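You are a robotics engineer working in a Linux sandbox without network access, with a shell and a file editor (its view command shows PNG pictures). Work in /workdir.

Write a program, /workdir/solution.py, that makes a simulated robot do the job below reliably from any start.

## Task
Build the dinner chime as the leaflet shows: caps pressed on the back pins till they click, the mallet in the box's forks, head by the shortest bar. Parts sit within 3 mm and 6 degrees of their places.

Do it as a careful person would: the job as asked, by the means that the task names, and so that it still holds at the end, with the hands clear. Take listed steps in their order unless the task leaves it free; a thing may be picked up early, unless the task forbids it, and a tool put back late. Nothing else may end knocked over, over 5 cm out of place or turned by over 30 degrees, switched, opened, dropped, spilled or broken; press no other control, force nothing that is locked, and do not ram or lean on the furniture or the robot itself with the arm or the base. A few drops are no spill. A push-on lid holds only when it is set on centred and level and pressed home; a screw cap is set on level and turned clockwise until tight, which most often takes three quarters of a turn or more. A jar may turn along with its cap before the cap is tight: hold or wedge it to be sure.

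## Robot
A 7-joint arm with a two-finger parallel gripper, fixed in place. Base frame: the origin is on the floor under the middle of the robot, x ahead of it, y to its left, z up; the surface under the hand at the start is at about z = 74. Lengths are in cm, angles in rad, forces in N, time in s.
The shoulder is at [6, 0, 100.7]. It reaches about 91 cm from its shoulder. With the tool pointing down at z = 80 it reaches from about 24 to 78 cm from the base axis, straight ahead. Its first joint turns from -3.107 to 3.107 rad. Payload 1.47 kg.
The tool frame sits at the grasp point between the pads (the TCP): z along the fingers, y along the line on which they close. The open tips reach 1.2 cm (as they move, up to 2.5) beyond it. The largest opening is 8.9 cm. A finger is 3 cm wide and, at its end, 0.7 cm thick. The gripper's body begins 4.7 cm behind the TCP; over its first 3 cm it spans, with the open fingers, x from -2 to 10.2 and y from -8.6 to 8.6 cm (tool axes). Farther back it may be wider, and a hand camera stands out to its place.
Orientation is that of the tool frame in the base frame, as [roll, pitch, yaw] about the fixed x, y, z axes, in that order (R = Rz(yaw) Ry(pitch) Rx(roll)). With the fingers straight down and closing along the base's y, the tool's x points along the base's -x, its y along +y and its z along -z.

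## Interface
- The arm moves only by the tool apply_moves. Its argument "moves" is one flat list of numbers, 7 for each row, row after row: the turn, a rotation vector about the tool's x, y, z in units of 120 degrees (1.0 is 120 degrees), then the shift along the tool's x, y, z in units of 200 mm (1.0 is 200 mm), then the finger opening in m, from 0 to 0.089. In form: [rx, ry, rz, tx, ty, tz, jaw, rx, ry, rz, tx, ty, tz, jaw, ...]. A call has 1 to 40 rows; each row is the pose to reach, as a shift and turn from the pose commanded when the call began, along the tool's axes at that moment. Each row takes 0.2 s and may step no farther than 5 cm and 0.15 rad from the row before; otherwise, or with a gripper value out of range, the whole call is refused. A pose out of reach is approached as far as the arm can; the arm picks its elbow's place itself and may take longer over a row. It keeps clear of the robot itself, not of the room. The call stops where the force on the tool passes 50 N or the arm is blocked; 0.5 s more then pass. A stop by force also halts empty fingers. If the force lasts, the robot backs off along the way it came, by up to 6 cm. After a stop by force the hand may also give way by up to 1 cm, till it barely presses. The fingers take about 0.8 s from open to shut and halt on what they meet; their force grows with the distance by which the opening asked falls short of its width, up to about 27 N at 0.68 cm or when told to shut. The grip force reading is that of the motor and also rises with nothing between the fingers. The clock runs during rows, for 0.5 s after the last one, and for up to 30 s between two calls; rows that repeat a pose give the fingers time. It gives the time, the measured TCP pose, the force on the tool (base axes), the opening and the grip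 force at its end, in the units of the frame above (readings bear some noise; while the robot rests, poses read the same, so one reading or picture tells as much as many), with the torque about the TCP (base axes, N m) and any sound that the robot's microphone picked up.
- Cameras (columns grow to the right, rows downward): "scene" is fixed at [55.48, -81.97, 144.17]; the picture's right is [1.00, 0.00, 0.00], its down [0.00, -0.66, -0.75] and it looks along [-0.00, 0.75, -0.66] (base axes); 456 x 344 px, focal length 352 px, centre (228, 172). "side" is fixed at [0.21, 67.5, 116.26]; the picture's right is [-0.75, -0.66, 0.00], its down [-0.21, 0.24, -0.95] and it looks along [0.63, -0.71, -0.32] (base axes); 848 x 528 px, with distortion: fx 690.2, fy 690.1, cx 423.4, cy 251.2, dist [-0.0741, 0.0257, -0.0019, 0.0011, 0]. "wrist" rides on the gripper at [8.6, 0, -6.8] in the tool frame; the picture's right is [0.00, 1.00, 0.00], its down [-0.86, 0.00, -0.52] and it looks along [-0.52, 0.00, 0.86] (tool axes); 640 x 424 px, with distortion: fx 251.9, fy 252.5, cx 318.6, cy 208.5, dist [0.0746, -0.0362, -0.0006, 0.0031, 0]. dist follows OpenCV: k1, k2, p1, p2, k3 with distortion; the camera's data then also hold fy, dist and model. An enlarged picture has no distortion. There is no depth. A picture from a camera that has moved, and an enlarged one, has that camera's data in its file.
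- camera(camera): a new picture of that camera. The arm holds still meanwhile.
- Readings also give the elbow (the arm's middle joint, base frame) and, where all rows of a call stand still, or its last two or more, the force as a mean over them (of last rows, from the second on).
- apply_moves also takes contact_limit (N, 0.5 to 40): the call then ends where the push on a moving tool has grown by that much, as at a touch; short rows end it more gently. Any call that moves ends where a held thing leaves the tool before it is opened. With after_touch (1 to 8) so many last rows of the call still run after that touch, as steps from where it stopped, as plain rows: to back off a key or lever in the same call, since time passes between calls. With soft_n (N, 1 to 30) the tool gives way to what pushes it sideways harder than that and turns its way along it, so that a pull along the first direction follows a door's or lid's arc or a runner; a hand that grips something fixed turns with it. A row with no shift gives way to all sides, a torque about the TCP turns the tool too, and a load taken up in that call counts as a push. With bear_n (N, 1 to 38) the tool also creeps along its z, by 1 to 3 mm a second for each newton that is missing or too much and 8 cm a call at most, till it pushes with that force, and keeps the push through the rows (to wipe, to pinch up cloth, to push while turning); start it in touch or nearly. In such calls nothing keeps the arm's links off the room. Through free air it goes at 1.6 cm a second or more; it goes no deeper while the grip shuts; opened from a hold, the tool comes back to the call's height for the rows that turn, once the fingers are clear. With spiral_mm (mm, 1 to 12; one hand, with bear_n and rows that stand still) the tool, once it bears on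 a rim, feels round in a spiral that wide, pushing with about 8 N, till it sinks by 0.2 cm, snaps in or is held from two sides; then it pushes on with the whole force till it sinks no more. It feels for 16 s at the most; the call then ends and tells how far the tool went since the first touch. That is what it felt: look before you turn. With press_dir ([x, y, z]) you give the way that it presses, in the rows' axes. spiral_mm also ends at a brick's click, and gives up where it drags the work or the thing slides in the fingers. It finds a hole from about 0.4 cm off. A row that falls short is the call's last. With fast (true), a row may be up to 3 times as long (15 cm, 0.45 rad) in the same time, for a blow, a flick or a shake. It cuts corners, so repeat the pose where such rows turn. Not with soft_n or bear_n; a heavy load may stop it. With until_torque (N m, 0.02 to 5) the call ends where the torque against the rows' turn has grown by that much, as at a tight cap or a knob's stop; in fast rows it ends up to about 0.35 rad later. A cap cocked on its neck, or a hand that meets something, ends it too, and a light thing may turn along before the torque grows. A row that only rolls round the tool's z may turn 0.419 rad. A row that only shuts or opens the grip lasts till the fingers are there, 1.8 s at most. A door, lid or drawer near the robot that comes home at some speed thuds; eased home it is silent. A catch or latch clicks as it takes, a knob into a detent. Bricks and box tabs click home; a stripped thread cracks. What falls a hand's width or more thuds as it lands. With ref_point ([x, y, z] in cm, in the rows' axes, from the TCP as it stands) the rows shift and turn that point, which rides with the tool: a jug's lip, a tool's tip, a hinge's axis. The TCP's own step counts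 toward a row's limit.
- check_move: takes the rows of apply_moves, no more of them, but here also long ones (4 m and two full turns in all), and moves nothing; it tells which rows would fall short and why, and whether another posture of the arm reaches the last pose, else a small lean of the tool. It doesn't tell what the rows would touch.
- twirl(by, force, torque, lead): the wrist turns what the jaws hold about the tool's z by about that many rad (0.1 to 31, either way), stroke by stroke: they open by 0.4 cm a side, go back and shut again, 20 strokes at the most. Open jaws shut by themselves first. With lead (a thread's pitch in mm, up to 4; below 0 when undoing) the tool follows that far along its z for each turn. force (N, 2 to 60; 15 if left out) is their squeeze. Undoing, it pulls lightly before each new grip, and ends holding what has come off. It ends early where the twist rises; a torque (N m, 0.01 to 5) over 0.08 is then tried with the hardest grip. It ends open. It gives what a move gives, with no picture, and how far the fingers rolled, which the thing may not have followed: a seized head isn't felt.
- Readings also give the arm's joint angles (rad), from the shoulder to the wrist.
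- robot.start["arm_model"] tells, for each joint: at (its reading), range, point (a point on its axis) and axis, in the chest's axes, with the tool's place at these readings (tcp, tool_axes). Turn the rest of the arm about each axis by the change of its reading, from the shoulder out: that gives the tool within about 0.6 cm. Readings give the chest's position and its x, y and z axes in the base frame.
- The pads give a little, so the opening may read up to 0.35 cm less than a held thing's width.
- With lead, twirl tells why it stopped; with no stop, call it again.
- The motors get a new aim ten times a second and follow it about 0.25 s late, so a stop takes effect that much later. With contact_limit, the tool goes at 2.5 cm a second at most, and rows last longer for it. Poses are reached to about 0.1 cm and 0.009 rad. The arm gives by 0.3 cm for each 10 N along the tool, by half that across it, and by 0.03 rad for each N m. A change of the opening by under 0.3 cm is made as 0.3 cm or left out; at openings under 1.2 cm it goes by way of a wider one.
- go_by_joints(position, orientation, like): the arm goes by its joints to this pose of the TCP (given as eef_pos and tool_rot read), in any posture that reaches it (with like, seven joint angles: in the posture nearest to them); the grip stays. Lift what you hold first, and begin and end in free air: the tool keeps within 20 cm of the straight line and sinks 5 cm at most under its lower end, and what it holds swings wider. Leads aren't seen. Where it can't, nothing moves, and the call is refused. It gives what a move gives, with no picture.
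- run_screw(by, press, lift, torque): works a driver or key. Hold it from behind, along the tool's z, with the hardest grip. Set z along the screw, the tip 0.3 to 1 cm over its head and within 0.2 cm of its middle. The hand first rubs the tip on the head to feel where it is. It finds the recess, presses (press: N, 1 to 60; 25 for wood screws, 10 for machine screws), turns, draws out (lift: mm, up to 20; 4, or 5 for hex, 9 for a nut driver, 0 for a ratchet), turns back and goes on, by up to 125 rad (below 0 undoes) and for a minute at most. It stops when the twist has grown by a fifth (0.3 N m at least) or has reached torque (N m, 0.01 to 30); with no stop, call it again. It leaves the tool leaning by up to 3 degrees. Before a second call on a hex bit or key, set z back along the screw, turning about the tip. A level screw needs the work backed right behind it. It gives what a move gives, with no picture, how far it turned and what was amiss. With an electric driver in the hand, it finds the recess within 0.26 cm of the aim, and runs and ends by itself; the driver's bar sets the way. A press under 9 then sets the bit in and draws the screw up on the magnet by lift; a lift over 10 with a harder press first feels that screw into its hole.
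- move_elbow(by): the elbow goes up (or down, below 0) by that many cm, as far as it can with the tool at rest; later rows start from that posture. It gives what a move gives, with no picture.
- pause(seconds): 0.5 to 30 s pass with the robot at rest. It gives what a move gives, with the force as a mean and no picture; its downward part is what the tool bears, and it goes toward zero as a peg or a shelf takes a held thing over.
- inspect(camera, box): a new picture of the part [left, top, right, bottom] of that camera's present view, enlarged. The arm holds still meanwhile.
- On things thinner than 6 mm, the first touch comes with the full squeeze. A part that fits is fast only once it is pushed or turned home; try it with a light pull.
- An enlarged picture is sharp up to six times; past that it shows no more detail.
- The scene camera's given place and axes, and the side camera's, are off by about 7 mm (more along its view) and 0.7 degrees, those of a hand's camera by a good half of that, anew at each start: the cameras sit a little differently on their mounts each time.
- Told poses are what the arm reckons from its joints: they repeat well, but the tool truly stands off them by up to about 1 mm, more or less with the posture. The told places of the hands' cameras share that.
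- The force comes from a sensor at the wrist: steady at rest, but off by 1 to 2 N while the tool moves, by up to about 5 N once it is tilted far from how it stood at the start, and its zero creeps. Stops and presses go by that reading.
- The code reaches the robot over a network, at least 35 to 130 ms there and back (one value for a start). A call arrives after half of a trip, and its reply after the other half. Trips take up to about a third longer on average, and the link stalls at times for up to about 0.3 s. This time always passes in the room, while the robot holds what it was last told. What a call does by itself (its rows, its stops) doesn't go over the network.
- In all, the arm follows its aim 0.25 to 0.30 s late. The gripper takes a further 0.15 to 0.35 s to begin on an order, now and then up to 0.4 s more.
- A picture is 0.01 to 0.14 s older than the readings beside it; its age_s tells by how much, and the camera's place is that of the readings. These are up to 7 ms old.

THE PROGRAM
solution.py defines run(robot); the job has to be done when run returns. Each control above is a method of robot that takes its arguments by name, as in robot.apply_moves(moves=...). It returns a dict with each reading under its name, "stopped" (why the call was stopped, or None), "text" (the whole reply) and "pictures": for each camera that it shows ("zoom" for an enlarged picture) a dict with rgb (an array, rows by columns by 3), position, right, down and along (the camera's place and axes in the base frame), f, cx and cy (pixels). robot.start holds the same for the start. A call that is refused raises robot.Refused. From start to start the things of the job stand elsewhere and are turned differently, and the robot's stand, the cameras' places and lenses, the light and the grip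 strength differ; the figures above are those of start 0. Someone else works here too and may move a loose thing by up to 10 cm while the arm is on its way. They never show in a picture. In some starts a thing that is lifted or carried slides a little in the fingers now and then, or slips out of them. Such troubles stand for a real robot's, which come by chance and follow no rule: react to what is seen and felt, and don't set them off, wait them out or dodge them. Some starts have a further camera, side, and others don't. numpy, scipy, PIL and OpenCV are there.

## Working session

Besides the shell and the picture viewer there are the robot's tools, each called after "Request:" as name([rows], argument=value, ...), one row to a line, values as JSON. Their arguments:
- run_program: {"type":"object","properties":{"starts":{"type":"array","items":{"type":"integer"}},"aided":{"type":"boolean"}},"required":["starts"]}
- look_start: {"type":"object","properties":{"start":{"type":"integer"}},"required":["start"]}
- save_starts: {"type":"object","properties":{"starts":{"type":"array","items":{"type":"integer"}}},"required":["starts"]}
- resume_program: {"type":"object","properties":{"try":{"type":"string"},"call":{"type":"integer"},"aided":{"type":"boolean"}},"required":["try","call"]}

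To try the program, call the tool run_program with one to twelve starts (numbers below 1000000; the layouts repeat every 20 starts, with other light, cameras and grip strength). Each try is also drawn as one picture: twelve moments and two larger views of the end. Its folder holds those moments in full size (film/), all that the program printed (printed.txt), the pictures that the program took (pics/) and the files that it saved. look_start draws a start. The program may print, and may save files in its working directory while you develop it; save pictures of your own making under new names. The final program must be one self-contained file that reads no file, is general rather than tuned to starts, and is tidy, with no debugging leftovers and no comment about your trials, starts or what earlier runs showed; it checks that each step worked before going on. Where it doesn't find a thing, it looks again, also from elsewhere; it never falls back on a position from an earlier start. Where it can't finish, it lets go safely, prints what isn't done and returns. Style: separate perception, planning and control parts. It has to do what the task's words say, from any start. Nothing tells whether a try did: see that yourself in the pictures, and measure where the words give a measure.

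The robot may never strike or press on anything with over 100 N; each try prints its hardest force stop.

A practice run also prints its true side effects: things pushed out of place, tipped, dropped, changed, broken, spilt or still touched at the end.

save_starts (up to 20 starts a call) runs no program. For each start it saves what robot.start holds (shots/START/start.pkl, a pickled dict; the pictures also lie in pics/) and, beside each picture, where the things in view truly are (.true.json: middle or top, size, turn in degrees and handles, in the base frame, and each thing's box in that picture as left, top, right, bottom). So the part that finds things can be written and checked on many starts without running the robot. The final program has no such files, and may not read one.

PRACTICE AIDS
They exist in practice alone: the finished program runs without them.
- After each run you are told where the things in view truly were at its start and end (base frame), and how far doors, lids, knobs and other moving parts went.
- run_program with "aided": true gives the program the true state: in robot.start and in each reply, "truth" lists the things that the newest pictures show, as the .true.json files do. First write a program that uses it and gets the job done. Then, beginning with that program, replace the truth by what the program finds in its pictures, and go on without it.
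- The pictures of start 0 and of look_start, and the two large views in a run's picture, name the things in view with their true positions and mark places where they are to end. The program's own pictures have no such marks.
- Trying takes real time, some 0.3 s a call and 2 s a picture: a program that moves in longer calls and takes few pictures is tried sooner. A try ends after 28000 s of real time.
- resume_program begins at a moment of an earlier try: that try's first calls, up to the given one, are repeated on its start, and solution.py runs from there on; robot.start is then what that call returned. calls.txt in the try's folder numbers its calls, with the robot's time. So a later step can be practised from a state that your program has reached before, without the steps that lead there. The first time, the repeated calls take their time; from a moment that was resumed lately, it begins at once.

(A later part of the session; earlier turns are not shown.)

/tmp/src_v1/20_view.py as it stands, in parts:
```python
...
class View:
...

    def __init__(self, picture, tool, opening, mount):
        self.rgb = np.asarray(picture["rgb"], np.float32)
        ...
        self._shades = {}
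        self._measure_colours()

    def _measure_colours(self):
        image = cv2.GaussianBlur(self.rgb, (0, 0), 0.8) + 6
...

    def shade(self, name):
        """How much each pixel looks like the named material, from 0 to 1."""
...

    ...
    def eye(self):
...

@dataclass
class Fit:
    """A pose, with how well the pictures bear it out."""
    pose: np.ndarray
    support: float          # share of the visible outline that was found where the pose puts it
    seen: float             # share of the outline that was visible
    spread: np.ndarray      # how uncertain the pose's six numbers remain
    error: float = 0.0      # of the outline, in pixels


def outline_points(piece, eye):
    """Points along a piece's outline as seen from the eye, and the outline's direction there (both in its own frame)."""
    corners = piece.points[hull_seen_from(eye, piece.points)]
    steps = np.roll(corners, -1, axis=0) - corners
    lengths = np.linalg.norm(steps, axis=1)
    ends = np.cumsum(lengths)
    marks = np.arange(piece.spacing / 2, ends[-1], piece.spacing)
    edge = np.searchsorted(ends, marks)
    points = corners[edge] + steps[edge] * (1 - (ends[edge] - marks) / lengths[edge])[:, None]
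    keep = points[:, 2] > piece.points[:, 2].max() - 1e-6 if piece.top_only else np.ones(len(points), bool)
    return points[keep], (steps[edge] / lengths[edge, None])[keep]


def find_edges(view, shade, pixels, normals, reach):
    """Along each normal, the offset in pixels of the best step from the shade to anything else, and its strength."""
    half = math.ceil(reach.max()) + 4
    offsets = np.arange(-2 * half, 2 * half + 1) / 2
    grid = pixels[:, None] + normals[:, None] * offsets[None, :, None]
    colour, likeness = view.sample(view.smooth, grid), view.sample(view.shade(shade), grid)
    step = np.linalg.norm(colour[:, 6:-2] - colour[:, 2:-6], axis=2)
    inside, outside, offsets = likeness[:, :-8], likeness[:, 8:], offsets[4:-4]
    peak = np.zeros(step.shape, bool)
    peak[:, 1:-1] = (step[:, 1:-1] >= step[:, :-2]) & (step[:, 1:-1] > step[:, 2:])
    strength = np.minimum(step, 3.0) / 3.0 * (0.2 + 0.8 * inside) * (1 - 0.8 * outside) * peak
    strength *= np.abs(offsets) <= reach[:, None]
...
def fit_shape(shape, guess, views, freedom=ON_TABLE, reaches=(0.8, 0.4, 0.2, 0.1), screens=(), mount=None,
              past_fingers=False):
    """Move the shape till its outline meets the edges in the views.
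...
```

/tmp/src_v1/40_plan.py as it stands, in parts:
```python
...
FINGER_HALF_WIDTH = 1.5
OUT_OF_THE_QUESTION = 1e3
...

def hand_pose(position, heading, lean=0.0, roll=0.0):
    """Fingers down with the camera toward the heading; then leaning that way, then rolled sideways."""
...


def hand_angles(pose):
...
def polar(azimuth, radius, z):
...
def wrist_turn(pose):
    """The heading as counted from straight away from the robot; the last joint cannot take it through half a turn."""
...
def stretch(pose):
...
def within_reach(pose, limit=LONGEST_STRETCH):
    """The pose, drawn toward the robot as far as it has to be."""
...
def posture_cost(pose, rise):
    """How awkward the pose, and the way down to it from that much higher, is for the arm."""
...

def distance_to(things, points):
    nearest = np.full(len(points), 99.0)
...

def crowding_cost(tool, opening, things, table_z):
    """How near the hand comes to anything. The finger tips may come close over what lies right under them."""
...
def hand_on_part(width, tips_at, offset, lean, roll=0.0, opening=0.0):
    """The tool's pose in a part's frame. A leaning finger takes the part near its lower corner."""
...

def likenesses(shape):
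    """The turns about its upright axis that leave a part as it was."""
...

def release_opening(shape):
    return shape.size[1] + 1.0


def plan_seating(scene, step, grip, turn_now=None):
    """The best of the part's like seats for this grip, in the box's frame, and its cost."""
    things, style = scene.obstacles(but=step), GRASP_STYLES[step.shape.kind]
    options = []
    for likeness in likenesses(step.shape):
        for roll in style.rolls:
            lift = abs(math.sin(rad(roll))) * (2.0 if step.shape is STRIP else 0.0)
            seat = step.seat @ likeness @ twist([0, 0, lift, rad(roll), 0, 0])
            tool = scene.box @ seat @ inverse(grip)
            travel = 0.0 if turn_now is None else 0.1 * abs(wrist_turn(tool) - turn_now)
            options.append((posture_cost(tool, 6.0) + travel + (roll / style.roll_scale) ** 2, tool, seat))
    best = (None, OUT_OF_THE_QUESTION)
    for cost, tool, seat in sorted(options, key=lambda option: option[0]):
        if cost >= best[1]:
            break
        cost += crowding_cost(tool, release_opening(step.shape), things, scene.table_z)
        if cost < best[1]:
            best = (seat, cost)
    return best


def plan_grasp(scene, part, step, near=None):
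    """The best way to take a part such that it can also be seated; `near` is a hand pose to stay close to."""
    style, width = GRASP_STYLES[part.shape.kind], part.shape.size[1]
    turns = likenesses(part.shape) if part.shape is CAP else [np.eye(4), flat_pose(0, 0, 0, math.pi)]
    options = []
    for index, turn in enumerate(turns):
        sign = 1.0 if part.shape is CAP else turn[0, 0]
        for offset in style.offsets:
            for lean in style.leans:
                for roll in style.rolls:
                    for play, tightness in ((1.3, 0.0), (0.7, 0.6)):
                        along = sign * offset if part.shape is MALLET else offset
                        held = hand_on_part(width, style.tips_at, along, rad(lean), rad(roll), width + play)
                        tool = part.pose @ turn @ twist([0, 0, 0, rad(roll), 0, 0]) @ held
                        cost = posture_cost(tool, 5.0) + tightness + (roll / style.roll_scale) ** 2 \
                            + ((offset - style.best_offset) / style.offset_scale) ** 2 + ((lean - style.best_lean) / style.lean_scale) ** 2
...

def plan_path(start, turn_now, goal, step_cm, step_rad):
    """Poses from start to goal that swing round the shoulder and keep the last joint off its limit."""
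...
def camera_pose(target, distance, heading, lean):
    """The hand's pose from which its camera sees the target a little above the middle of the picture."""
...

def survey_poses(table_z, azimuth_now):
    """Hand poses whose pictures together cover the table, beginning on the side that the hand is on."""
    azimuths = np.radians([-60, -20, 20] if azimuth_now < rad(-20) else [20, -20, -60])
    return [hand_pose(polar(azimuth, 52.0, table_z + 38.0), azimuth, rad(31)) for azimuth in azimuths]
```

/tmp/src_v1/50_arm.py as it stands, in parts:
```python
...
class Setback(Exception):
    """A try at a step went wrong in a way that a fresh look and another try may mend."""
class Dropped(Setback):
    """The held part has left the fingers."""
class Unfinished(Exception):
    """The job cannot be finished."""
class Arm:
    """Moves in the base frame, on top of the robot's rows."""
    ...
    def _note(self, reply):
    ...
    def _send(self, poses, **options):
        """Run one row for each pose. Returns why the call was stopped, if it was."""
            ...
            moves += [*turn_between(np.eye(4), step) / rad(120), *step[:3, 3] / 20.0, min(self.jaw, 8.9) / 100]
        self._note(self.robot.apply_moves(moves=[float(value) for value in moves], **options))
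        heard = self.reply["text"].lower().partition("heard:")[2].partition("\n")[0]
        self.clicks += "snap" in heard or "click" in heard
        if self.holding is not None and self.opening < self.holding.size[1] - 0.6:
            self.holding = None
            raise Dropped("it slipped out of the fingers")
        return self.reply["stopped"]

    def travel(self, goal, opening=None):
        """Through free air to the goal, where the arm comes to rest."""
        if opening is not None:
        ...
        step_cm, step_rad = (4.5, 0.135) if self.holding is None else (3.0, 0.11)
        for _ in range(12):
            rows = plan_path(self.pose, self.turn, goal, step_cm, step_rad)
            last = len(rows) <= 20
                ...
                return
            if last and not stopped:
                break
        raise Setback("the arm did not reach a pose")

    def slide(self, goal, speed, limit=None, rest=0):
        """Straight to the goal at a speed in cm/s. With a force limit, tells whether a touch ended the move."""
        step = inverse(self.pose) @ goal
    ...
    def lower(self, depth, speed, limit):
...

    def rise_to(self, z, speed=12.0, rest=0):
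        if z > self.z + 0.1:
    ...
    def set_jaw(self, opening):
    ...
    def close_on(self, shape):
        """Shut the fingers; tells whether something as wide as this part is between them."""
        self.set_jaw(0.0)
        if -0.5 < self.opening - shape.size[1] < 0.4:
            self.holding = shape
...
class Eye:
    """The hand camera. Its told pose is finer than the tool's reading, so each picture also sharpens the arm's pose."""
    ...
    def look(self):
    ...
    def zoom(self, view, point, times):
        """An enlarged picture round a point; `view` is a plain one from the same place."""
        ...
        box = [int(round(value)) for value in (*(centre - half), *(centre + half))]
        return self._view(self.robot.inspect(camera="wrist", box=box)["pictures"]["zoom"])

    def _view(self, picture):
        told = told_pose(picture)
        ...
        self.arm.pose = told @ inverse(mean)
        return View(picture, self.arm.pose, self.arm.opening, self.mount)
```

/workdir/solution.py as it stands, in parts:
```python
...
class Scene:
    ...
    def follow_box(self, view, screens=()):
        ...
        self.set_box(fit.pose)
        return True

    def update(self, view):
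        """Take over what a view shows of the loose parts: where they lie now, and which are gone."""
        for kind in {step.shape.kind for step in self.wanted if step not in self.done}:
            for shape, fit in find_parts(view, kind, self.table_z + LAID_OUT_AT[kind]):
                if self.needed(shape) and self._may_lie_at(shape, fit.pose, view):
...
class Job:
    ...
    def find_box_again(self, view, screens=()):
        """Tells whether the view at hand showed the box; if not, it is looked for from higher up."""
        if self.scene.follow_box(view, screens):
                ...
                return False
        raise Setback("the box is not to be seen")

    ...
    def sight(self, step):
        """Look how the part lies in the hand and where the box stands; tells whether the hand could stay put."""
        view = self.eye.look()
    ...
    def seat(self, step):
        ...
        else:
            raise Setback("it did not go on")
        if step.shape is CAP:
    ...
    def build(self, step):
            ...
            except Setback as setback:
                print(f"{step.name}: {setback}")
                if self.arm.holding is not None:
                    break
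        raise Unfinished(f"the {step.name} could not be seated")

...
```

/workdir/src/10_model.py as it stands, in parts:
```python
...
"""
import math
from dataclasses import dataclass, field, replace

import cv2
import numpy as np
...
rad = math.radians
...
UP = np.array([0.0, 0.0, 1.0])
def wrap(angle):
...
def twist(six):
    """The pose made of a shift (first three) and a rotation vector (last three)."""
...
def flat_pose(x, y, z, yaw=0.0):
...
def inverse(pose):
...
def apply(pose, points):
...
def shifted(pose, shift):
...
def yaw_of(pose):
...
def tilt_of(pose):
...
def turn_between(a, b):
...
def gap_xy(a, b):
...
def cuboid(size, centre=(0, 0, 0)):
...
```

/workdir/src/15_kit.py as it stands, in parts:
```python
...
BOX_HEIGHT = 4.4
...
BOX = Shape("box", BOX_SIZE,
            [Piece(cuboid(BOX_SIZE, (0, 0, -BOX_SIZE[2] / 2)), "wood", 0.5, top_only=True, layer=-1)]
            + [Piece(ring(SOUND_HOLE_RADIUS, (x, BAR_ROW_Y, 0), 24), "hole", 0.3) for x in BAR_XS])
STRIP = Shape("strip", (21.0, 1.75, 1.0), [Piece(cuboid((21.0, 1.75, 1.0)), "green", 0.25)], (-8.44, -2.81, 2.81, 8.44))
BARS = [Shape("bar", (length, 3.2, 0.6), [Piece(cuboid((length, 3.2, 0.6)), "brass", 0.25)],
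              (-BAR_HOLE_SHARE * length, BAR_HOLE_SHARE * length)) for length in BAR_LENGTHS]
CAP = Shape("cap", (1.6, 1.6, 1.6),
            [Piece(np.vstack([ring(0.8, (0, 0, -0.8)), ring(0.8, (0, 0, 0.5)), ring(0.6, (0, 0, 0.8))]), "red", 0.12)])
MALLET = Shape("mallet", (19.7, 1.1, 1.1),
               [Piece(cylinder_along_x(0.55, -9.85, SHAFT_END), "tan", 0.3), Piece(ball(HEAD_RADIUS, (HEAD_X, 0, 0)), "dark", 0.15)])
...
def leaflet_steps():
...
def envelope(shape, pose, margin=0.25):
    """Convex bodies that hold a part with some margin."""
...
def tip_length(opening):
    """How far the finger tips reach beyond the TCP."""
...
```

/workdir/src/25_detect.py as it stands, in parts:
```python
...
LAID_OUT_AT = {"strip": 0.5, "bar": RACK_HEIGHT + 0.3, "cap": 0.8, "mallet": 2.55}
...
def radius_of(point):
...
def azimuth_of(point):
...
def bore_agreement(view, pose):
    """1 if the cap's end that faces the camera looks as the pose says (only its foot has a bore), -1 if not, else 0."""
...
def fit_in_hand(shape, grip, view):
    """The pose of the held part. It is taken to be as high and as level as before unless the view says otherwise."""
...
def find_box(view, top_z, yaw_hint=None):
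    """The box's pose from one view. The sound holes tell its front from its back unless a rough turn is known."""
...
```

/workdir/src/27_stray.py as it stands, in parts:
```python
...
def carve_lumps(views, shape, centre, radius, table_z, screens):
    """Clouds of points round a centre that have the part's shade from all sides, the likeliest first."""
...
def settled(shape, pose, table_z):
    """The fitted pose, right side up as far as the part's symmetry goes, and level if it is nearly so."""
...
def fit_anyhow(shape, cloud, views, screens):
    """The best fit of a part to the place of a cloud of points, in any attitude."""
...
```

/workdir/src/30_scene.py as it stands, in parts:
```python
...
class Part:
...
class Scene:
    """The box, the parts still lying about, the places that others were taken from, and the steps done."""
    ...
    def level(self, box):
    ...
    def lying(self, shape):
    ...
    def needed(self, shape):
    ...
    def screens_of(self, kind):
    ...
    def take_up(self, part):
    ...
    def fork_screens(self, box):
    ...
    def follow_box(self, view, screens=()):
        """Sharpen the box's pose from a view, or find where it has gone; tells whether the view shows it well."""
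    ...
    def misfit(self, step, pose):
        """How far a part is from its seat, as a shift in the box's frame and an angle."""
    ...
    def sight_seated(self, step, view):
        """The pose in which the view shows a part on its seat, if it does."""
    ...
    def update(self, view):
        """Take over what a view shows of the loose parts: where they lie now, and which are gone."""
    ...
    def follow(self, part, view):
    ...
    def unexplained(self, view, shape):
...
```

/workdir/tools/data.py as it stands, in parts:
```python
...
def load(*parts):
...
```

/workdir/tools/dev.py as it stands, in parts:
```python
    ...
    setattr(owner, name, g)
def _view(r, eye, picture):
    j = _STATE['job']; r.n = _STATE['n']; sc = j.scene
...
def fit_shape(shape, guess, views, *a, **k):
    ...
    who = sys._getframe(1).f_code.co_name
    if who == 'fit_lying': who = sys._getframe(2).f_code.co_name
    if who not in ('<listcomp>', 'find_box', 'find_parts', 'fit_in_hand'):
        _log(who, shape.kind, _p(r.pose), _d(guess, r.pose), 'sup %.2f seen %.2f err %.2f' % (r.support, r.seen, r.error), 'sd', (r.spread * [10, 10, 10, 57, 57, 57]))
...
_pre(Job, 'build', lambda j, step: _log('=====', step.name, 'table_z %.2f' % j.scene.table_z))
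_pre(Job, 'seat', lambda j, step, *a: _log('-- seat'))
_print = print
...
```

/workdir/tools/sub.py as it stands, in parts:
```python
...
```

```bash
cd /workdir; PYTHONPATH=tools python - <<'E'
from sub import sub, between
sub('src/20_view.py',
 ("    def __init__(self, picture, tool, opening, mount):","    def __init__(self, picture, tool, opening, mount, table_colour=None):"),
 ("        self._measure_colours()\n","        self._measure_colours(table_colour)\n"))
between('src/20_view.py','    def _measure_colours(','    def shade(','''    def _measure_colours(self, table_colour):
        image = cv2.GaussianBlur(self.rgb, (0, 0), 0.8) + 6
        redness, yellowness = np.log(image[..., 0] / image[..., 1]), np.log(image[..., 1] / image[..., 2])
        light = image.mean(axis=2)
        if table_colour is None:
            creamy = (np.abs(redness - 0.06) < 0.16) & (np.abs(yellowness - 0.19) < 0.17) & (light > 90)
            table = creamy & (image.max(axis=2) < 257)
            table_colour = (0.06, 0.19, 220.0)
            if table.sum() > 3000:
                table_colour = (np.median(redness[table]), np.median(yellowness[table]), np.median(light[creamy]))
        self.table_colour = table_colour
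        self.redness, self.yellowness, self.light = redness - table_colour[0], yellowness - table_colour[1], light / table_colour[2]

''')
between('src/40_plan.py','@dataclass\nclass GraspStyle','def hand_pose(','''@dataclass
class GraspStyle:
    """How a kind of part is taken, across its width."""
    tips_at: tuple          # height of the fingers' lowest edge, from the part's middle; all but the first are for strays
    offsets: tuple          # along its length
    best_offset: float
    offset_scale: float
    leans: tuple            # degrees about the closing line; above 0 the camera rises
    best_lean: float
    lean_scale: float
    rolls: tuple = (0,)     # degrees about the part's length, where it lies and where it is seated
    roll_scale: float = 5.0


LEANS = (-15, -8, 0, 8, 15, 22, 30, 38, 45)
GRASP_STYLES = {
    "strip": GraspStyle((-0.35, -0.05), tuple(np.linspace(-8, 8, 9)), 2.0, 5.0, LEANS, 0.0, 24.0, (0, -2, 2, -4, 4), 3.5),
    "bar": GraspStyle((-0.9, -0.5, -0.16), (-1.2, -0.6, 0.0, 0.6, 1.2), 0.2, 1.0, LEANS, 0.0, 18.0),
    "cap": GraspStyle((-0.58, -0.3, 0.0), (0.0,), 0.0, 1.0, (0, 8, 15, 22, 30, 36, 42, 48, 54), 12.0, 30.0),
    "mallet": GraspStyle((-1.2, -0.8, -0.4), (-3.6, -2.0, 0.0, 1.5, 3.0), 1.5, 5.0, LEANS, 0.0, 28.0,
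                         (0, -10, 10, -20, 20, -30, 30), 12.0),
}
CAP_TURNING_STYLE = GraspStyle((-0.58, -0.3, 0.0), (-0.5, 0.0, 0.5, 0.9, 1.3), 0.5, 2.0, (-14, -7, 0, 12, 24, 35, 45, 55, 65), 0.0, 50.0)


@dataclass
class Grasp:
    tool: np.ndarray        # where the TCP goes
    opening: float          # on the way there
    grip: np.ndarray        # the part's pose in the tool frame once it is held
    cost: float


''')
between('src/40_plan.py','def distance_to(','def crowding_cost(','')
between('src/40_plan.py','def likenesses(','def plan_path(','''def release_opening(shape):
    return shape.size[1] + 1.0


def roomiest(options, opening, things, table_z):
    """Of options (cost, tool pose, result), the result that is best once the hand's room is counted, and its cost."""
    best = (None, OUT_OF_THE_QUESTION)
    for cost, tool, result in sorted(options, key=lambda option: option[0]):
        if cost >= best[1]:
            break
        cost += crowding_cost(tool, opening, things, table_z)
        if cost < best[1]:
            best = (result, cost)
    return best


def plan_seating(scene, step, grip, turn_now=None):
    """The best of the part's like seats for this grip, in the box's frame, and its cost."""
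    options = []
    for likeness in likenesses(step.shape):
        for roll in GRASP_STYLES[step.shape.kind].rolls:
            lift = abs(math.sin(rad(roll))) * (2.0 if step.shape is STRIP else 0.0)
            seat = step.seat @ likeness @ twist([0, 0, lift, rad(roll), 0, 0])
            tool = scene.box @ seat @ inverse(grip)
            travel = 0.0 if turn_now is None else 0.1 * abs(wrist_turn(tool) - turn_now)
            options.append((posture_cost(tool, 6.0) + travel + min((roll / 3.5) ** 2, 4.0), tool, seat))
    return roomiest(options, release_opening(step.shape), scene.obstacles(but=step), scene.table_z)


def cap_set_downs(grip):
    """(cost, lean, TCP height) for setting a held cap on the table. It costs least where the cap will settle upright."""
    options = []
    for lean in np.radians(np.arange(-10, 69, 6)):
        tool = hand_pose(np.zeros(3), 0.0, lean)
        tilt = tilt_of(tool @ grip)
        quarters = round(tilt / (math.pi / 2))
        cap = apply(tool @ grip, CAP.pieces[0].points)[:, 2].min()
        fingers = apply(tool, [[x, 0, tip_length(CAP.size[1])] for x in (-FINGER_HALF_WIDTH, FINGER_HALF_WIDTH)])[:, 2].min() - 0.12
        cost = 8.0 * quarters + ((tilt - quarters * math.pi / 2) / rad(15)) ** 2 + (max(cap - fingers, 0) / 0.3) ** 2 + (lean / rad(60)) ** 4
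        options.append((cost, lean, -min(cap, fingers)))
    return options


def plan_parking(scene, shape, grip):
    """The hand's pose for putting the held part down where another was taken from, and its cost."""
    things, options = scene.obstacles(), []
    if shape is CAP:
        spots = [apply(part.pose, (share * part.shape.size[0], 0, 0)) for part in scene.taken if part.shape in (STRIP, CAP)
                 for share in ((-0.4, -0.2, 0.0, 0.2, 0.4) if part.shape is STRIP else (0.0,))]
        set_downs = sorted(cap_set_downs(grip))[:6]
        for spot, room in zip(spots, distance_to(things, np.array(spots))):
            for cost, lean, height in set_downs:
                for turn in (0.0, -0.5, 0.5, -1.0, 1.0):
                    tool = hand_pose(np.zeros(3), azimuth_of(spot) + turn, lean)
                    tool = shifted(tool, [*(spot - (tool @ grip)[:3, 3])[:2], scene.table_z + height])
                    awkward = ((radius_of(spot) - 60.0) / 12.0) ** 2 + 0.1 * max(9.0 - room, 0) ** 2 + turn ** 2
                    options.append((cost + awkward + posture_cost(tool, 6.0), tool, tool))
    else:
        for part in scene.taken:
            spine = apply(part.pose, np.linspace(-0.5, 0.5, 11)[:, None] * [shape.size[0], 0, 0])
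            if part.shape is shape and (shape is not STRIP or distance_to(things, spine).min() > 1.2):
                tools = [part.pose @ likeness @ inverse(grip) for likeness in likenesses(shape)]
                options += [(posture_cost(tool, 6.0), tool, tool) for tool in tools]
    return roomiest(options, release_opening(shape), things, scene.table_z - 0.3)


def grasp_frames(part):
    """(frame, width, cost) for each way across a part: the fingers close along the frame's y."""
    if part.shape is not CAP:
        return [(part.pose @ flat_pose(0, 0, 0, turn), part.shape.size[1], 0.0) for turn in (0.0, math.pi)]
    axis, frames = part.pose[:3, 2], []
    for degrees in range(0, 360, 15):
        frame = flat_pose(*part.pose[:3, 3], math.atan2(axis[1], axis[0]) + rad(degrees))
        slant = abs(axis @ frame[:3, 1])
        askew = slant * math.sqrt(max(1 - slant ** 2, 0.0))
        frames.append((frame, CAP.size[1] * (1 + 0.83 * askew), 12.0 * askew + slant))
    return frames


def grasps_on(part, style):
    """All grasps of this style, costed by themselves alone."""
    lies_on_barrel = part.shape is CAP and abs(part.pose[2, 2]) < 0.7
    for frame, width, frame_cost in grasp_frames(part):
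        sign = frame[:3, 0] @ part.pose[:3, 0] if part.shape is MALLET else 1.0
        depths = style.tips_at if part.strayed else style.tips_at[:1]
        for (rank, tips_at), offset, lean, roll in product(enumerate(depths), style.offsets, style.leans, style.rolls):
            if lies_on_barrel and tips_at > -0.2 and abs(frame[:3, 1] @ part.pose[:3, 2]) < 0.9:
                continue
            for play, tightness in ((1.3, 0.0), (0.7, 0.6)):
                held = hand_on_part(part.shape.size[1], tips_at, sign * offset, rad(lean), rad(roll), width + play)
                tool = frame @ twist([0, 0, 0, rad(roll), 0, 0]) @ held
                cost = posture_cost(tool, 5.0) + frame_cost + tightness + 1.5 * rank + (roll / style.roll_scale) ** 2 \\
                    + ((offset - style.best_offset) / style.offset_scale) ** 2 + ((lean - style.best_lean) / style.lean_scale) ** 2
                # The pads square up a flat-sided part, while a round one stays as it lay.
                grip = inverse(held) if part.shape.holes else inverse(tool) @ part.pose
                yield Grasp(tool, width + play, grip, cost)


def plan_grasp(scene, part, step, turn_now):
    """The best way to take a part such that it can be seated for this step or, with no step, put down in the open."""
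    turning = part.shape is CAP and step is None
    if part.shape is CAP and not turning and tilt_of(part.pose) > rad(5):
        return None

    def sequel_cost(grip):
        if step is not None:
            return plan_seating(scene, step, grip)[1]
        return min(cap_set_downs(grip))[0] if turning else plan_parking(scene, part.shape, grip)[1]

    things, sequels, best = scene.obstacles(but=part), {}, None
    grasps = list(grasps_on(part, CAP_TURNING_STYLE if turning else GRASP_STYLES[part.shape.kind]))
    for grasp in grasps:
        grasp.cost += 0.1 * abs(wrist_turn(grasp.tool) - turn_now)
    for grasp in sorted(grasps, key=lambda grasp: grasp.cost):
        to_beat = best.cost if best else OUT_OF_THE_QUESTION
        if grasp.cost >= to_beat:
            break
        key = (np.round(grasp.grip[:3, 2 if part.shape is CAP else 0:], 2) + 0.0).tobytes()
        if grasp.cost + sequels.get(key, 0.0) < to_beat:
            grasp.cost += crowding_cost(grasp.tool, grasp.opening, things, scene.table_z)
            if grasp.cost < to_beat and key not in sequels:
                sequels[key] = sequel_cost(grasp.grip)
            grasp.cost += sequels.get(key, 0.0)
            if grasp.cost < to_beat:
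                best = grasp
    return best


def plan_rake(scene, part):
    """For a part that cannot be gripped: where the shut fingers go down behind its nearer end, and where they draw it to."""
    reach = max(part.shape.size[0] / 2 - 2.0, 0.0)
    end = min(apply(part.pose, [(-reach, 0, 0), (reach, 0, 0)]), key=radius_of)
    headings = azimuth_of(end) + np.radians(np.arange(-90, 91, 30)) if part.shape is CAP else yaw_of(part.pose) + np.radians([-90, 90])
    corners, things, options = apply(part.pose, cuboid(part.shape.size)), scene.obstacles(but=part), []
    low, high = corners[:, 2].min(), corners[:, 2].max()
    for heading, lean in product(headings, np.radians([12, 20, 28, 36, 44, 52])):
        outward = np.array([math.cos(heading), math.sin(heading), 0.0])
        behind = ((corners - part.pose[:3, 3]) @ outward).max() + 0.5 + (high - low - 0.3) * math.tan(lean)
        tool = hand_pose(np.zeros(3), heading, lean)
        tool = shifted(tool, [*(end + behind * outward)[:2], low + 0.3] - apply(tool, (-FINGER_HALF_WIDTH, 0, tip_length(0.0))))
        drawn = shifted(tool, -outward * 5.5)
        cost = posture_cost(tool, 5.0) + wrap(heading - azimuth_of(end)) ** 2 + lean + crowding_cost(drawn, 0.0, things, scene.table_z)
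        options.append((cost, tool, (tool, drawn)))
    return roomiest(options, 0.0, things, scene.table_z)[0]


''')
between('src/40_plan.py','\n\n\ndef survey_poses(',None,'''

def poses_round(spot):
    """Three hand poses that see a spot from well apart."""
    azimuth, radius = azimuth_of(spot), radius_of(spot)
    aside, lean = 9.0 * np.array([-math.sin(azimuth), math.cos(azimuth), 0.0]), rad(np.interp(radius, [40, 60], [5, 20]))
    return [camera_pose(spot - aside, 23.0, azimuth, lean), camera_pose(spot, 26.0, azimuth, rad(45 if radius > 55 else -10)),
            camera_pose(spot + aside, 23.0, azimuth, lean)]


def survey_poses(table_z, azimuth_now):
    """Hand poses whose pictures together cover the table, beginning on the side that the hand is on."""
    azimuths = np.radians([-60, -20, 20] if azimuth_now < rad(-20) else [20, -20, -60])
    return [hand_pose(polar(azimuth, 52.0, table_z + 38.0), azimuth, rad(31)) for azimuth in azimuths]


def search_poses(table_z):
    """Nearer views of the whole table: out along its far part and back along its near one."""
    far = [hand_pose(polar(azimuth, 62.0, table_z + 24.0), azimuth, rad(28)) for azimuth in np.radians(np.arange(-85, 60, 28))]
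    near = [hand_pose(polar(azimuth, 40.0, table_z + 24.0), azimuth, rad(8)) for azimuth in np.radians(np.arange(45, -90, -42))]
    return far + near
''')
sub('src/10_model.py',("from dataclasses import dataclass, field, replace\n","from dataclasses import dataclass, field, replace\nfrom itertools import product\n"))
sub('src/50_arm.py',
 ('''        self._note(self.robot.apply_moves(moves=[float(value) for value in moves], **options))
''','''        try:
            self._note(self.robot.apply_moves(moves=[float(value) for value in moves], **options))
        except self.robot.Refused as refusal:
            raise Setback(f"a move was refused: {refusal}") from refusal
'''),
 ('''        if self.holding is not None and self.opening < self.holding.size[1] - 0.6:
            self.holding = None
            raise Dropped("it slipped out of the fingers")
''','''        if self.holding is not None and self.opening < self.holding.size[1] - 0.6:
            self.holding = None
            raise Dropped("it slipped out of the fingers")
'''),
 ('''        """Through free air to the goal, where the arm comes to rest."""''','''        """Through free air to the goal, where the arm comes to rest; tells whether it got there."""'''),
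 ('''< 0.03:
                return
            if last and not stopped:
                break
        raise Setback("the arm did not reach a pose")
''','''< 0.03:
                return True
            if last and not stopped:
                break
        return False
'''),
 ("for _ in range(12):\n            rows = plan_path","for _ in range(8):\n            rows = plan_path"),
 ('''    def rise_to(''','''    def feel_in(self, force):
        """Bear down and feel round in a spiral, till the held part sinks over what it stands on."""
        down = self.pose[:3, :3].T @ -UP
        self._send([self.pose] * 3, bear_n=force, spiral_mm=5, press_dir=[float(value) for value in down])

    def rise_to('''),
 ("if -0.5 < self.opening - shape.size[1] < 0.4:","if -0.5 < self.opening - shape.size[1] < (0.8 if shape is CAP else 0.4):"),
 ('''box=box)["pictures"]["zoom"])

    def _view(self, picture):''','''box=box)["pictures"]["zoom"], view.table_colour)

    def _view(self, picture, table_colour=None):'''),
 ("self.arm.opening, self.mount)\n\n","self.arm.opening, self.mount, table_colour)\n"))
E
cat > src/60_job.py <<'E'


# ---------------------------------------------------------------------------------------------------------------------
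# The job
# ---------------------------------------------------------------------------------------------------------------------

TRANSIT_HEIGHT = 13.0
TOUCH_FORCE = 4.0
WIDE_OPEN = 8.9


class Job:
    def __init__(self, robot):
        self.arm = Arm(robot)
        self.eye = Eye(robot, self.arm)
        self.scene = Scene(leaflet_steps())
        self.grip = None        # the held part's pose in the tool frame
        self.mislaid = []       # (shape, spot) of parts that have to be looked for

    # Getting about

    @property
    def transit_z(self):
        return self.scene.table_z + TRANSIT_HEIGHT

    def over(self, tool):
        return within_reach(shifted(tool, UP * max(self.transit_z - tool[2, 3], 0.0)))

    def cross_to(self, tool, opening=None):
        """Up clear of everything, then across to over a pose."""
        self.arm.rise_to(self.transit_z)
        if not self.arm.travel(self.over(tool), opening):
            raise Setback("the arm did not reach a pose")

    def look_from(self, tool):
        self.arm.rise_to(self.transit_z)
        self.arm.travel(self.over(tool), None if self.arm.holding else WIDE_OPEN)
        return self.eye.look()

    def release(self, shape):
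        self.arm.set_jaw(max(release_opening(shape), self.arm.opening + 0.6))
        self.arm.rise_to(self.transit_z, 5.0, rest=2)

    # Getting to know the table

    def survey(self):
        scene = self.scene
        for attempt in range(4):
            poses = search_poses(scene.table_z) if attempt % 2 else survey_poses(scene.table_z, azimuth_of(self.arm.pose[:3, 3]))
            views = [self.look_from(pose) for pose in poses]
            fits = list(filter(None, (find_box(view, scene.top_z) for view in views)))
            if fits:
                scene.box = max(fits, key=lambda fit: fit.support * fit.seen).pose
                nearer = self.calibrate()
                if nearer:
                    for view in views + nearer:
                        scene.update(view)
                    return
        raise Unfinished("the box was not found")

    def calibrate(self):
        """Fit the camera's mount to views of the box from several sides; returns these views if they all agree."""
        scene, mount = self.scene, self.eye.mount
        middle = scene.box[:3, 3]
        views = [self.look_from(camera_pose(middle, distance, azimuth_of(middle) + rad(turn), rad(lean)))
                 for distance, turn, lean in ((42.0, 0, 31), (26.0, -80, 10), (26.0, 0, 22), (26.0, 80, 0))]

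        def fit_mount(box):
            return fit_shape(BOX, scene.level(box), views, (2.0, 2.0, 0.05, 0.002, 0.002, 0.2), (1.5, 1.0, 0.8, 0.5, 0.3, 0.15, 0.1),
                             scene.fork_screens(box), mount).pose

        box = fit_mount(scene.box)
        still = (0.02, 0.02, 0.1, 0.001, 0.001, 0.001)
        if min(fit_shape(BOX, box, [view], still, (0.2, 0.1), scene.fork_screens(box)).support for view in views) < 0.7:
            mount.error = np.eye(4)
            return None
        scene.box = scene.level(box)
        self.feel_height()
        fit_mount(box)
        return views

    def feel_height(self):
        """Touch a free spot on the box's top with the shut fingers."""
        scene, arm = self.scene, self.arm

        def spot():
            return min(apply(scene.box, [(0, -8.0, 0), (0, 10.0, 0), (-11.5, 1.5, 0), (11.5, 1.5, 0)]), key=radius_of)

        for _ in range(4):
            self.cross_to(hand_pose(spot(), yaw_of(arm.pose)), 0.0)
            self.find_box_again(self.eye.look())
            if np.linalg.norm(spot()[:2] - arm.pose[:2, 3]) < 0.8:
                touched = arm.lower(arm.z - tip_length(0.0) - scene.top_z + 1.5, 2.0, 3.0)
                if touched and abs(arm.z - tip_length(0.0) - scene.top_z) < 1.5:
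                    scene.table_z = arm.z - tip_length(0.0) - BOX_HEIGHT
                    scene.box = scene.level(scene.box)
                    return

    def find_box_again(self, view, screens=()):
        """Tells whether the view at hand showed the box; if not, it is looked for from higher up."""
        if self.scene.follow_box(view, screens):
            return True
        middle = self.scene.box[:3, 3]
        for distance, turn in ((30.0, 0.0), (38.0, 0.7), (38.0, -0.7)):
            view = self.look_from(camera_pose(middle, distance, azimuth_of(middle) + turn, rad(22)))
            if self.scene.follow_box(view, envelope(self.arm.holding, view.tool @ self.grip) if self.arm.holding else ()):
                return False
        raise Setback("the box is not to be seen")

    # Looking for a part

    def examine(self, shape, spot):
        """Look for a part round a spot from three sides, and note it however it lies."""
        scene = self.scene
        views = [self.look_from(pose) for pose in poses_round(spot)]
        if np.linalg.norm(spot - scene.box[:3, 3]) < 20:
            scene.follow_box(views[-1])
        screens = scene.screens_of(shape.kind)
        for cloud in carve_lumps(views, shape, spot, 22.0, scene.table_z, screens)[:3]:
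            middle, near = cloud.mean(axis=0), []
            for pose in reversed(poses_round(middle)):
                view = self.look_from(pose)
                near.append(self.eye.zoom(view, middle, 5.0) if shape is CAP else view)
            for close in carve_lumps(near, shape, middle, 0.8 * shape.size[0] + 2.0, scene.table_z, screens)[:1]:
                fit = fit_anyhow(shape, close, near, screens)
                if fit.support > 0.65 and fit.seen > 0.3:
                    scene.loose.append(Part(shape, settled(shape, fit.pose, scene.table_z), strayed=True))
                    return True
        return False

    def find(self, shape):
        """The known parts of this shape, after a look where one was mislaid and, if need be, all over the table."""
        scene = self.scene
        while self.mislaid:
            lost, spot = self.mislaid.pop()
            if len(scene.lying(lost)) < scene.needed(lost):
                self.examine(lost, spot)
        tried = []
        for pose in [camera_pose(scene.box[:3, 3], 34.0, azimuth_of(scene.box[:3, 3]), rad(22))] + search_poses(scene.table_z):
            if scene.lying(shape):
                break
            view = self.look_from(pose)
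            scene.update(view)
            for spot in scene.unexplained(view, shape):
                if not scene.lying(shape) and len(tried) < 6 and all(np.linalg.norm(spot - other) > 8 for other in tried):
                    tried.append(spot)
                    self.examine(shape, spot)
        if not scene.lying(shape):
            raise Setback(f"no {shape.kind} was found")
        return scene.lying(shape)

    # Taking a part

    def fetch(self, step):
        """Get hold of the step's part in a grip that lets it be seated; tells whether that was needed."""
        scene = self.scene
        for _ in range(8):
            parts = self.find(step.shape)
            for part in parts:
                shift, angle = scene.misfit(step, part.pose)
                if step.shape is not CAP and np.linalg.norm(shift) < 0.28 and angle < rad(4):
                    scene.loose.remove(part)
                    return False
            for strayed, purpose in product((True, False), (step, None)):
                options = [(plan_grasp(scene, part, purpose, self.arm.turn), part) for part in parts if part.strayed == strayed]
                options = [option for option in options if option[0]]
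                if options:
                    if self.take(*min(options, key=lambda option: option[0].cost)):
                        if purpose is step:
                            return True
                        self.put_down()
                    break
            else:
                self.rake(parts[0])
        raise Setback("the part could not be taken")

    def mislay(self, part):
        if part in self.scene.loose:
            self.scene.loose.remove(part)
        self.mislaid.append((part.shape, part.pose[:3, 3]))

    def take(self, grasp, part):
        """Grip a part and lift it a little; tells whether it was there and is now held."""
        arm, scene = self.arm, self.scene
        on_part = inverse(part.pose) @ grasp.tool

        def tool_at(height):
            return shifted(part.pose @ on_part, UP * height)

        def still_there(closely):
            view = self.eye.look()
            scene.update(view)
            if closely:
                view = self.eye.zoom(view, part.pose[:3, 3], 4.0)
            as_thought = scene.follow(part, view) and not (closely and bore_agreement(view, part.pose) < 0)
            return part in scene.loose and (as_thought or part.strayed)

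        self.cross_to(grasp.tool, grasp.opening + 2.0)
        if still_there(part.shape is CAP):
            arm.jaw = grasp.opening
            if not arm.slide(tool_at(2.8), 2.5, TOUCH_FORCE + 2, rest=2) and still_there(False):
                arm.slide(tool_at(2.2), 2.5, TOUCH_FORCE + 2)
                arm.slide(tool_at(0.0), 1.5, TOUCH_FORCE)
                if arm.z < tool_at(0.25)[2, 3] and arm.close_on(part.shape):
                    scene.take_up(part)
                    self.grip = grasp.grip
                    if not arm.slide(shifted(arm.pose, UP * 2.5), 2.5, 10.0):
                        return True
                arm.set_jaw(grasp.opening)
        self.mislay(part)
        return False

    def put_down(self):
        """Set the held part down in the open, to be looked at and taken afresh."""
        shape = self.arm.holding
        tool, _ = plan_parking(self.scene, shape, self.grip)
        if tool is None:
            raise Unfinished("there is no place to put the part down")
        self.cross_to(tool)
        if not self.arm.slide(shifted(tool, UP * 1.5), 2.5, TOUCH_FORCE):
            self.arm.slide(shifted(tool, -UP * 0.4), 1.0, 3.0)
        self.mislaid.append((shape, apply(tool, self.grip[:3, 3])))
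        self.release(shape)

    def rake(self, part):
        """Draw a part that cannot be gripped nearer with the finger tips."""
        plan = plan_rake(self.scene, part)
        if plan is None:
            raise Unfinished(f"a {part.shape.kind} lies out of reach")
        self.cross_to(plan[0], 0.0)
        before = part.pose
        if self.scene.follow(part, self.eye.look()) or part.strayed:
            behind, drawn = (part.pose @ inverse(before) @ pose for pose in plan)
            if not self.arm.slide(behind, 2.0, TOUCH_FORCE):
                self.arm.slide(drawn, 2.0, 8.0)
                self.arm.slide(shifted(self.arm.pose, 0.15 * (behind - drawn)[:3, 3] + UP * 0.5), 2.0)
        self.mislay(part)

    # Seating it

    def sight(self, step):
        """Look how the part lies in the hand and where the box stands; tells whether the hand could stay put."""
        view = self.eye.look()
        close = self.eye.zoom(view, apply(view.tool, self.grip[:3, 3]), 4.0) if step.shape is CAP else view
        fit = fit_in_hand(step.shape, self.grip, close)
        if fit.support > 0.4:
            self.grip = inverse(view.tool) @ fit.pose
        return self.find_box_again(view, envelope(step.shape, view.tool @ self.grip))

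    def seat(self, step):
        """Bring the held part over its seat, lower it onto the pins or into the forks, and press a cap home."""
        arm, scene = self.arm, self.scene
        seat, misses = None, 0

        def tool_at(height):
            return shifted(scene.box @ seat @ inverse(self.grip), UP * height)

        for _ in range(8):
            seat, _ = plan_seating(scene, step, self.grip, arm.turn)
            if seat is None or misses == 3:
                break
            if gap_xy(arm.pose, tool_at(0.0)) > 1.0 or np.linalg.norm(turn_between(arm.pose, tool_at(0.0))) > 0.1:
                self.cross_to(tool_at(0.0))
                if not self.sight(step) or gap_xy(arm.pose, self.over(tool_at(0.0))) > 2.5:
                    continue
            arm.slide(tool_at(step.entry + 0.6), 2.5, TOUCH_FORCE + 2, rest=2)
            if not self.sight(step) or gap_xy(arm.pose, tool_at(0.0)) > 1.0:
                continue
            arm.slide(tool_at(step.entry + 0.35), 1.0, rest=1)
            arm.slide(tool_at(-0.4), 1.0, TOUCH_FORCE)
            if arm.z > tool_at(0.4)[2, 3]:
                arm.feel_in(6.0)
            if self.press_home() if step.shape is CAP else arm.z < tool_at(0.6)[2, 3]:
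                return
            misses += 1
            arm.rise_to(tool_at(step.entry + 0.6)[2, 3], 2.0)
        raise Setback("it did not go on")

    def press_home(self):
        """Press the cap till it clicks. With no click heard, a light pull tells whether it is fast all the same."""
        arm, clicks = self.arm, self.arm.clicks
        for force in (8.0, 12.0, 16.0, 20.0, 25.0):
            if not arm.lower(force * 0.07, 1.0, force) and force > 10.0 and arm.clicks == clicks:
                return False
            if arm.clicks > clicks:
                return True
        return arm.lower(-1.0, 0.5, 4.0)

    def confirm(self, step, from_above=False):
        """The pose in which a part is seen on its seat, from where the hand is or else from right above; None if it is not."""
        scene = self.scene
        for lean in ([] if from_above else [None]) + [18, 5]:
            spot = apply(scene.box, step.seat[:3, 3])
            heading = min(yaw_of(scene.box) + np.radians([-90, 90]), key=lambda heading: abs(wrap(heading - azimuth_of(spot))))
            view = self.eye.look() if lean is None else self.look_from(camera_pose(spot, 23.0, heading, rad(lean)))
            pose = scene.sight_seated(step, view) if scene.follow_box(view) else None
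            if pose is not None:
                return pose
        return None

    def true_up_mallet(self, step, hand_on_box):
        """The forks do not centre the mallet lengthwise, so it is measured from above and shifted till it is in place."""
        arm, scene = self.arm, self.scene
        for tolerance in (0.12, 0.12, 0.15, 0.25):
            pose = self.confirm(step, from_above=True)
            if pose is None:
                return False
            off = scene.misfit(step, pose)[0][0]
            if abs(off) < tolerance:
                return True
            tool = scene.box @ hand_on_box
            self.cross_to(tool, release_opening(MALLET) + 0.4)
            arm.slide(tool, 2.0, TOUCH_FORCE)
            if not arm.close_on(MALLET):
                self.release(MALLET)
                return False
            arm.slide(shifted(arm.pose, UP * 0.3 - off * scene.box[:3, 0]), 1.0, rest=2)
            arm.lower(0.7, 1.0, TOUCH_FORCE)
            hand_on_box = inverse(scene.box) @ arm.pose
            self.release(MALLET)
        return False

    def place(self, step):
        """One try at a step. A part that is not seen on its seat afterwards counts as mislaid."""
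        scene = self.scene
        if not self.fetch(step):
            scene.done.append(step)
            return
        self.seat(step)
        hand_on_box = inverse(scene.box) @ self.arm.pose
        self.release(step.shape)
        scene.done.append(step)
        holds = False
        try:
            holds = self.true_up_mallet(step, hand_on_box) if step.shape is MALLET else step.shape is CAP or self.confirm(step) is not None
        finally:
            if not holds:
                scene.done.remove(step)
                self.mislaid.append((step.shape, apply(scene.box, step.seat[:3, 3])))

    def build(self, step):
        for _ in range(7):
            try:
                if self.arm.holding is not None:
                    self.put_down()
                self.place(step)
            except Setback as setback:
                print(f"{step.name}: {setback}")
                if isinstance(setback, Dropped):
                    self.mislaid.append((step.shape, apply(self.arm.pose, self.grip[:3, 3]) * [1, 1, 0] + UP * (self.scene.table_z + 2.0)))
            if step in self.scene.done:
                return
        raise Unfinished(f"the {step.name} could not be seated")

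    def check(self):
        """The steps whose parts are not seen in place from above, with the hand clear."""
        scene, doubtful = self.scene, list(self.scene.done)
        middle = scene.box[:3, 3]
        for turn in (0.0, 1.2, -1.2):
            if doubtful:
                view = self.look_from(camera_pose(middle, 28.0, azimuth_of(middle) + turn, rad(18)))
                if scene.follow_box(view):
                    doubtful = [step for step in doubtful if scene.sight_seated(step, view) is None]
        return doubtful

    def let_go(self):
        """Leave the table safely: put down what is held, and lift the hand clear."""
        try:
            if self.arm.holding is not None:
                self.put_down()
        except (Setback, Unfinished):
            if self.arm.holding is not None:
                self.arm.lower(self.arm.z - self.scene.table_z, 2.0, TOUCH_FORCE)
                self.release(self.arm.holding)
        self.arm.rise_to(self.transit_z + 3.0)


def run(robot):
    job = Job(robot)
    try:
        job.survey()
        for step in job.scene.wanted:
            job.build(step)
        doubtful = job.check()
        print("Not seen in place: " + ", ".join(step.name for step in doubtful) if doubtful else "The dinner chime is built.")
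    except (Setback, Unfinished) as reason:
        print(f"Not done ({reason}):", ", ".join(step.name for step in job.scene.wanted if step not in job.scene.done))
        with suppress(Setback):
            job.let_go()
E
sed -i 's/^import math$/import math\nfrom contextlib import suppress/' src/10_model.py
cat > /tmp/pl.py <<'E'
import sys; sys.path.insert(0,'/workdir/tools')
from data import *
import time
S=load(); np.set_printoptions(precision=1,suppress=True)
names={'cushion strip':S.STRIP,'pin cap':S.CAP,'mallet':S.MALLET,'longest chime bar':S.BARS[0],'long chime bar':S.BARS[1],'short chime bar':S.BARS[2],'shortest chime bar':S.BARS[3]}
def scene(s):
    T=truth(s); sc=S.Scene(S.leaflet_steps())
    t=[t for t in T if t['name']=='sound box'][0]; sc.box=S.flat_pose(*t['centre'][:2],78.4,np.radians(t['yaw']))
    for t in T:
        sh=names.get(t['name'])
        if sh: sc.loose.append(S.Part(sh,S.flat_pose(*t['centre'][:2],74+S.LAID_OUT_AT[sh.kind],np.radians(t['yaw']+(90 if sh.kind=='bar' else 0)))))
    sc._note_stands(); return sc
if __name__=='__main__':
  for s in range(20):
    sc=scene(s); o=[]; t0=time.time()
    for st in sc.wanted:
        G=[(S.plan_grasp(sc,p,st,0.),p) for p in sc.lying(st.shape)]; G=[g for g in G if g[0]]
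        if not G:
            p=sc.lying(st.shape)[0]; r=S.plan_rake(sc,p); o.append(st.shape.kind+':NONE '+str(r and (r[0][:3,3],np.degrees(S.hand_angles(r[0])),S.stretch(r[0]))))
        else:
            g,p=min(G,key=lambda g:g[0].cost); h,l,r=np.degrees(S.hand_angles(g.tool))
            if g.cost>1.8: o.append('%s c%.1f l%.0f r%.0f t%.0f x%.1f w%.1f s%.1f'%(st.shape.kind,g.cost,l,r,np.degrees(S.wrist_turn(g.tool)),g.grip[0,3],g.opening,S.stretch(g.tool)))
        sc.take_up(p); sc.done.append(st)
    if o: print(s,'%.0fs'%(time.time()-t0),' | '.join(o))
E
python /tmp/pl.py
```

```text
2 1s strip:NONE (array([ 49. , -67.1,  77.2]), array([-45.,  36.,   0.]), 59.79522369292637)
4 2s strip c2.1 l-8 r-0 t-56 x-1.5 w3.0 s32.2 | cap c2.0 l48 r0 t6 x-1.0 w2.9 s62.2
12 1s strip c6.0 l38 r-3 t42 x2.0 w3.0 s63.7
13 1s cap c2.4 l48 r0 t7 x-1.0 w2.9 s62.8
14 2s strip c2.5 l-8 r0 t49 x-1.5 w3.0 s53.5
15 1s mallet c3.7 l29 r-12 t66 x1.0 w2.4 s63.3
```

```bash
cd /workdir; PYTHONPATH=tools python - <<'E'
from sub import sub, between
sub('tools/dev.py',
 ("def _view(r, eye, picture):","def _view(r, eye, picture, *a):"),
 ("if who == 'fit_lying': who","if who == 'fit_resting': who"),
 ("('<listcomp>', 'find_box', 'find_parts', 'fit_in_hand')","('<listcomp>', '<genexpr>', 'find_box', 'find_parts', 'fit_in_hand', 'fit_anyhow')"),
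 ("_pre(Job, 'seat', lambda j, step, *a: _log('-- seat'))","""for _n in ('seat', 'take', 'put_down', 'rake', 'press_home', 'confirm', 'check', 'true_up_mallet'): _pre(Job, _n, lambda j, *a, _n=_n, **k: _log('--', _n))
_pre(Job, 'examine', lambda j, shape, spot: _log('-- examine', shape.kind, spot))
_wrap(None, 'carve_lumps', lambda r, *a: _log('lumps', [(c.mean(axis=0), len(c)) for c in r[:4]]))
def _any(r, shape, *a):
    _log('anyhow', _p(r.pose), 'tilt %.0f sup %.2f seen %.2f err %.2f' % (np.degrees(tilt_of(r.pose)), r.support, r.seen, r.error))
    T = _STATE['truth']
    if T:
        t = min(T, key=lambda t: np.linalg.norm(np.array(t['centre']) - r.pose[:3, 3])); _log('   TRUE', t['name'], t['centre'], 'tilt', t['tilt'], 'yaw', t['yaw'])
_wrap(None, 'fit_anyhow', _any)
_travel = Arm.travel; _DROPPED = set()
def _dropping_travel(arm, goal, opening=None):
    import sys
    job = _STATE['job']; key = len(job.scene.done)
    if arm.holding is not None and key in _DROP and key not in _DROPPED and sys._getframe(2).f_code.co_name == 'seat':
        _DROPPED.add(key); rng = np.random.default_rng(int(abs(arm.robot.start['eef_pos'][0]) * 100) + key + _SEED)
        rows = plan_path(arm.pose, arm.turn, goal, 3.0, 0.11); k = int(rng.integers(0, len(rows)))
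        if k > 12: arm._send(rows[:k - 6]); rows = rows[k - 6:]; k = 6
        rows = (rows + [goal] * 4)[:k + 4]; moves = []
        for i, pose in enumerate(rows):
            s = inverse(arm.pose) @ pose
            moves += [*turn_between(np.eye(4), s) / rad(120), *s[:3, 3] / 20.0, 0.0 if i < k else (arm.holding.size[1] + 0.6) / 100]
        _log('FORCED DROP', k); arm._note(arm.robot.apply_moves(moves=[float(v) for v in moves])); arm._send([arm.pose] * 6)
    return _travel(arm, goal, opening)
Arm.travel = _dropping_travel"""))
E
cat > build.sh <<'E'
#!/bin/bash
# build.sh [final | "6,7,8" [seed]]   (steps at which the dev build lets the part fall once)
cd /workdir; cat src/[0-9]*.py > solution.py
[ "$1" = final ] || { cat tools/dev.py; echo "_DROP = [$1]; _SEED = ${2:-0}"; } >> solution.py
python -c "import solution" && wc -l solution.py
python -m pyflakes solution.py 2>/dev/null | head
E
./build.sh "6,7,8,9"
```

```text
1864 solution.py
```

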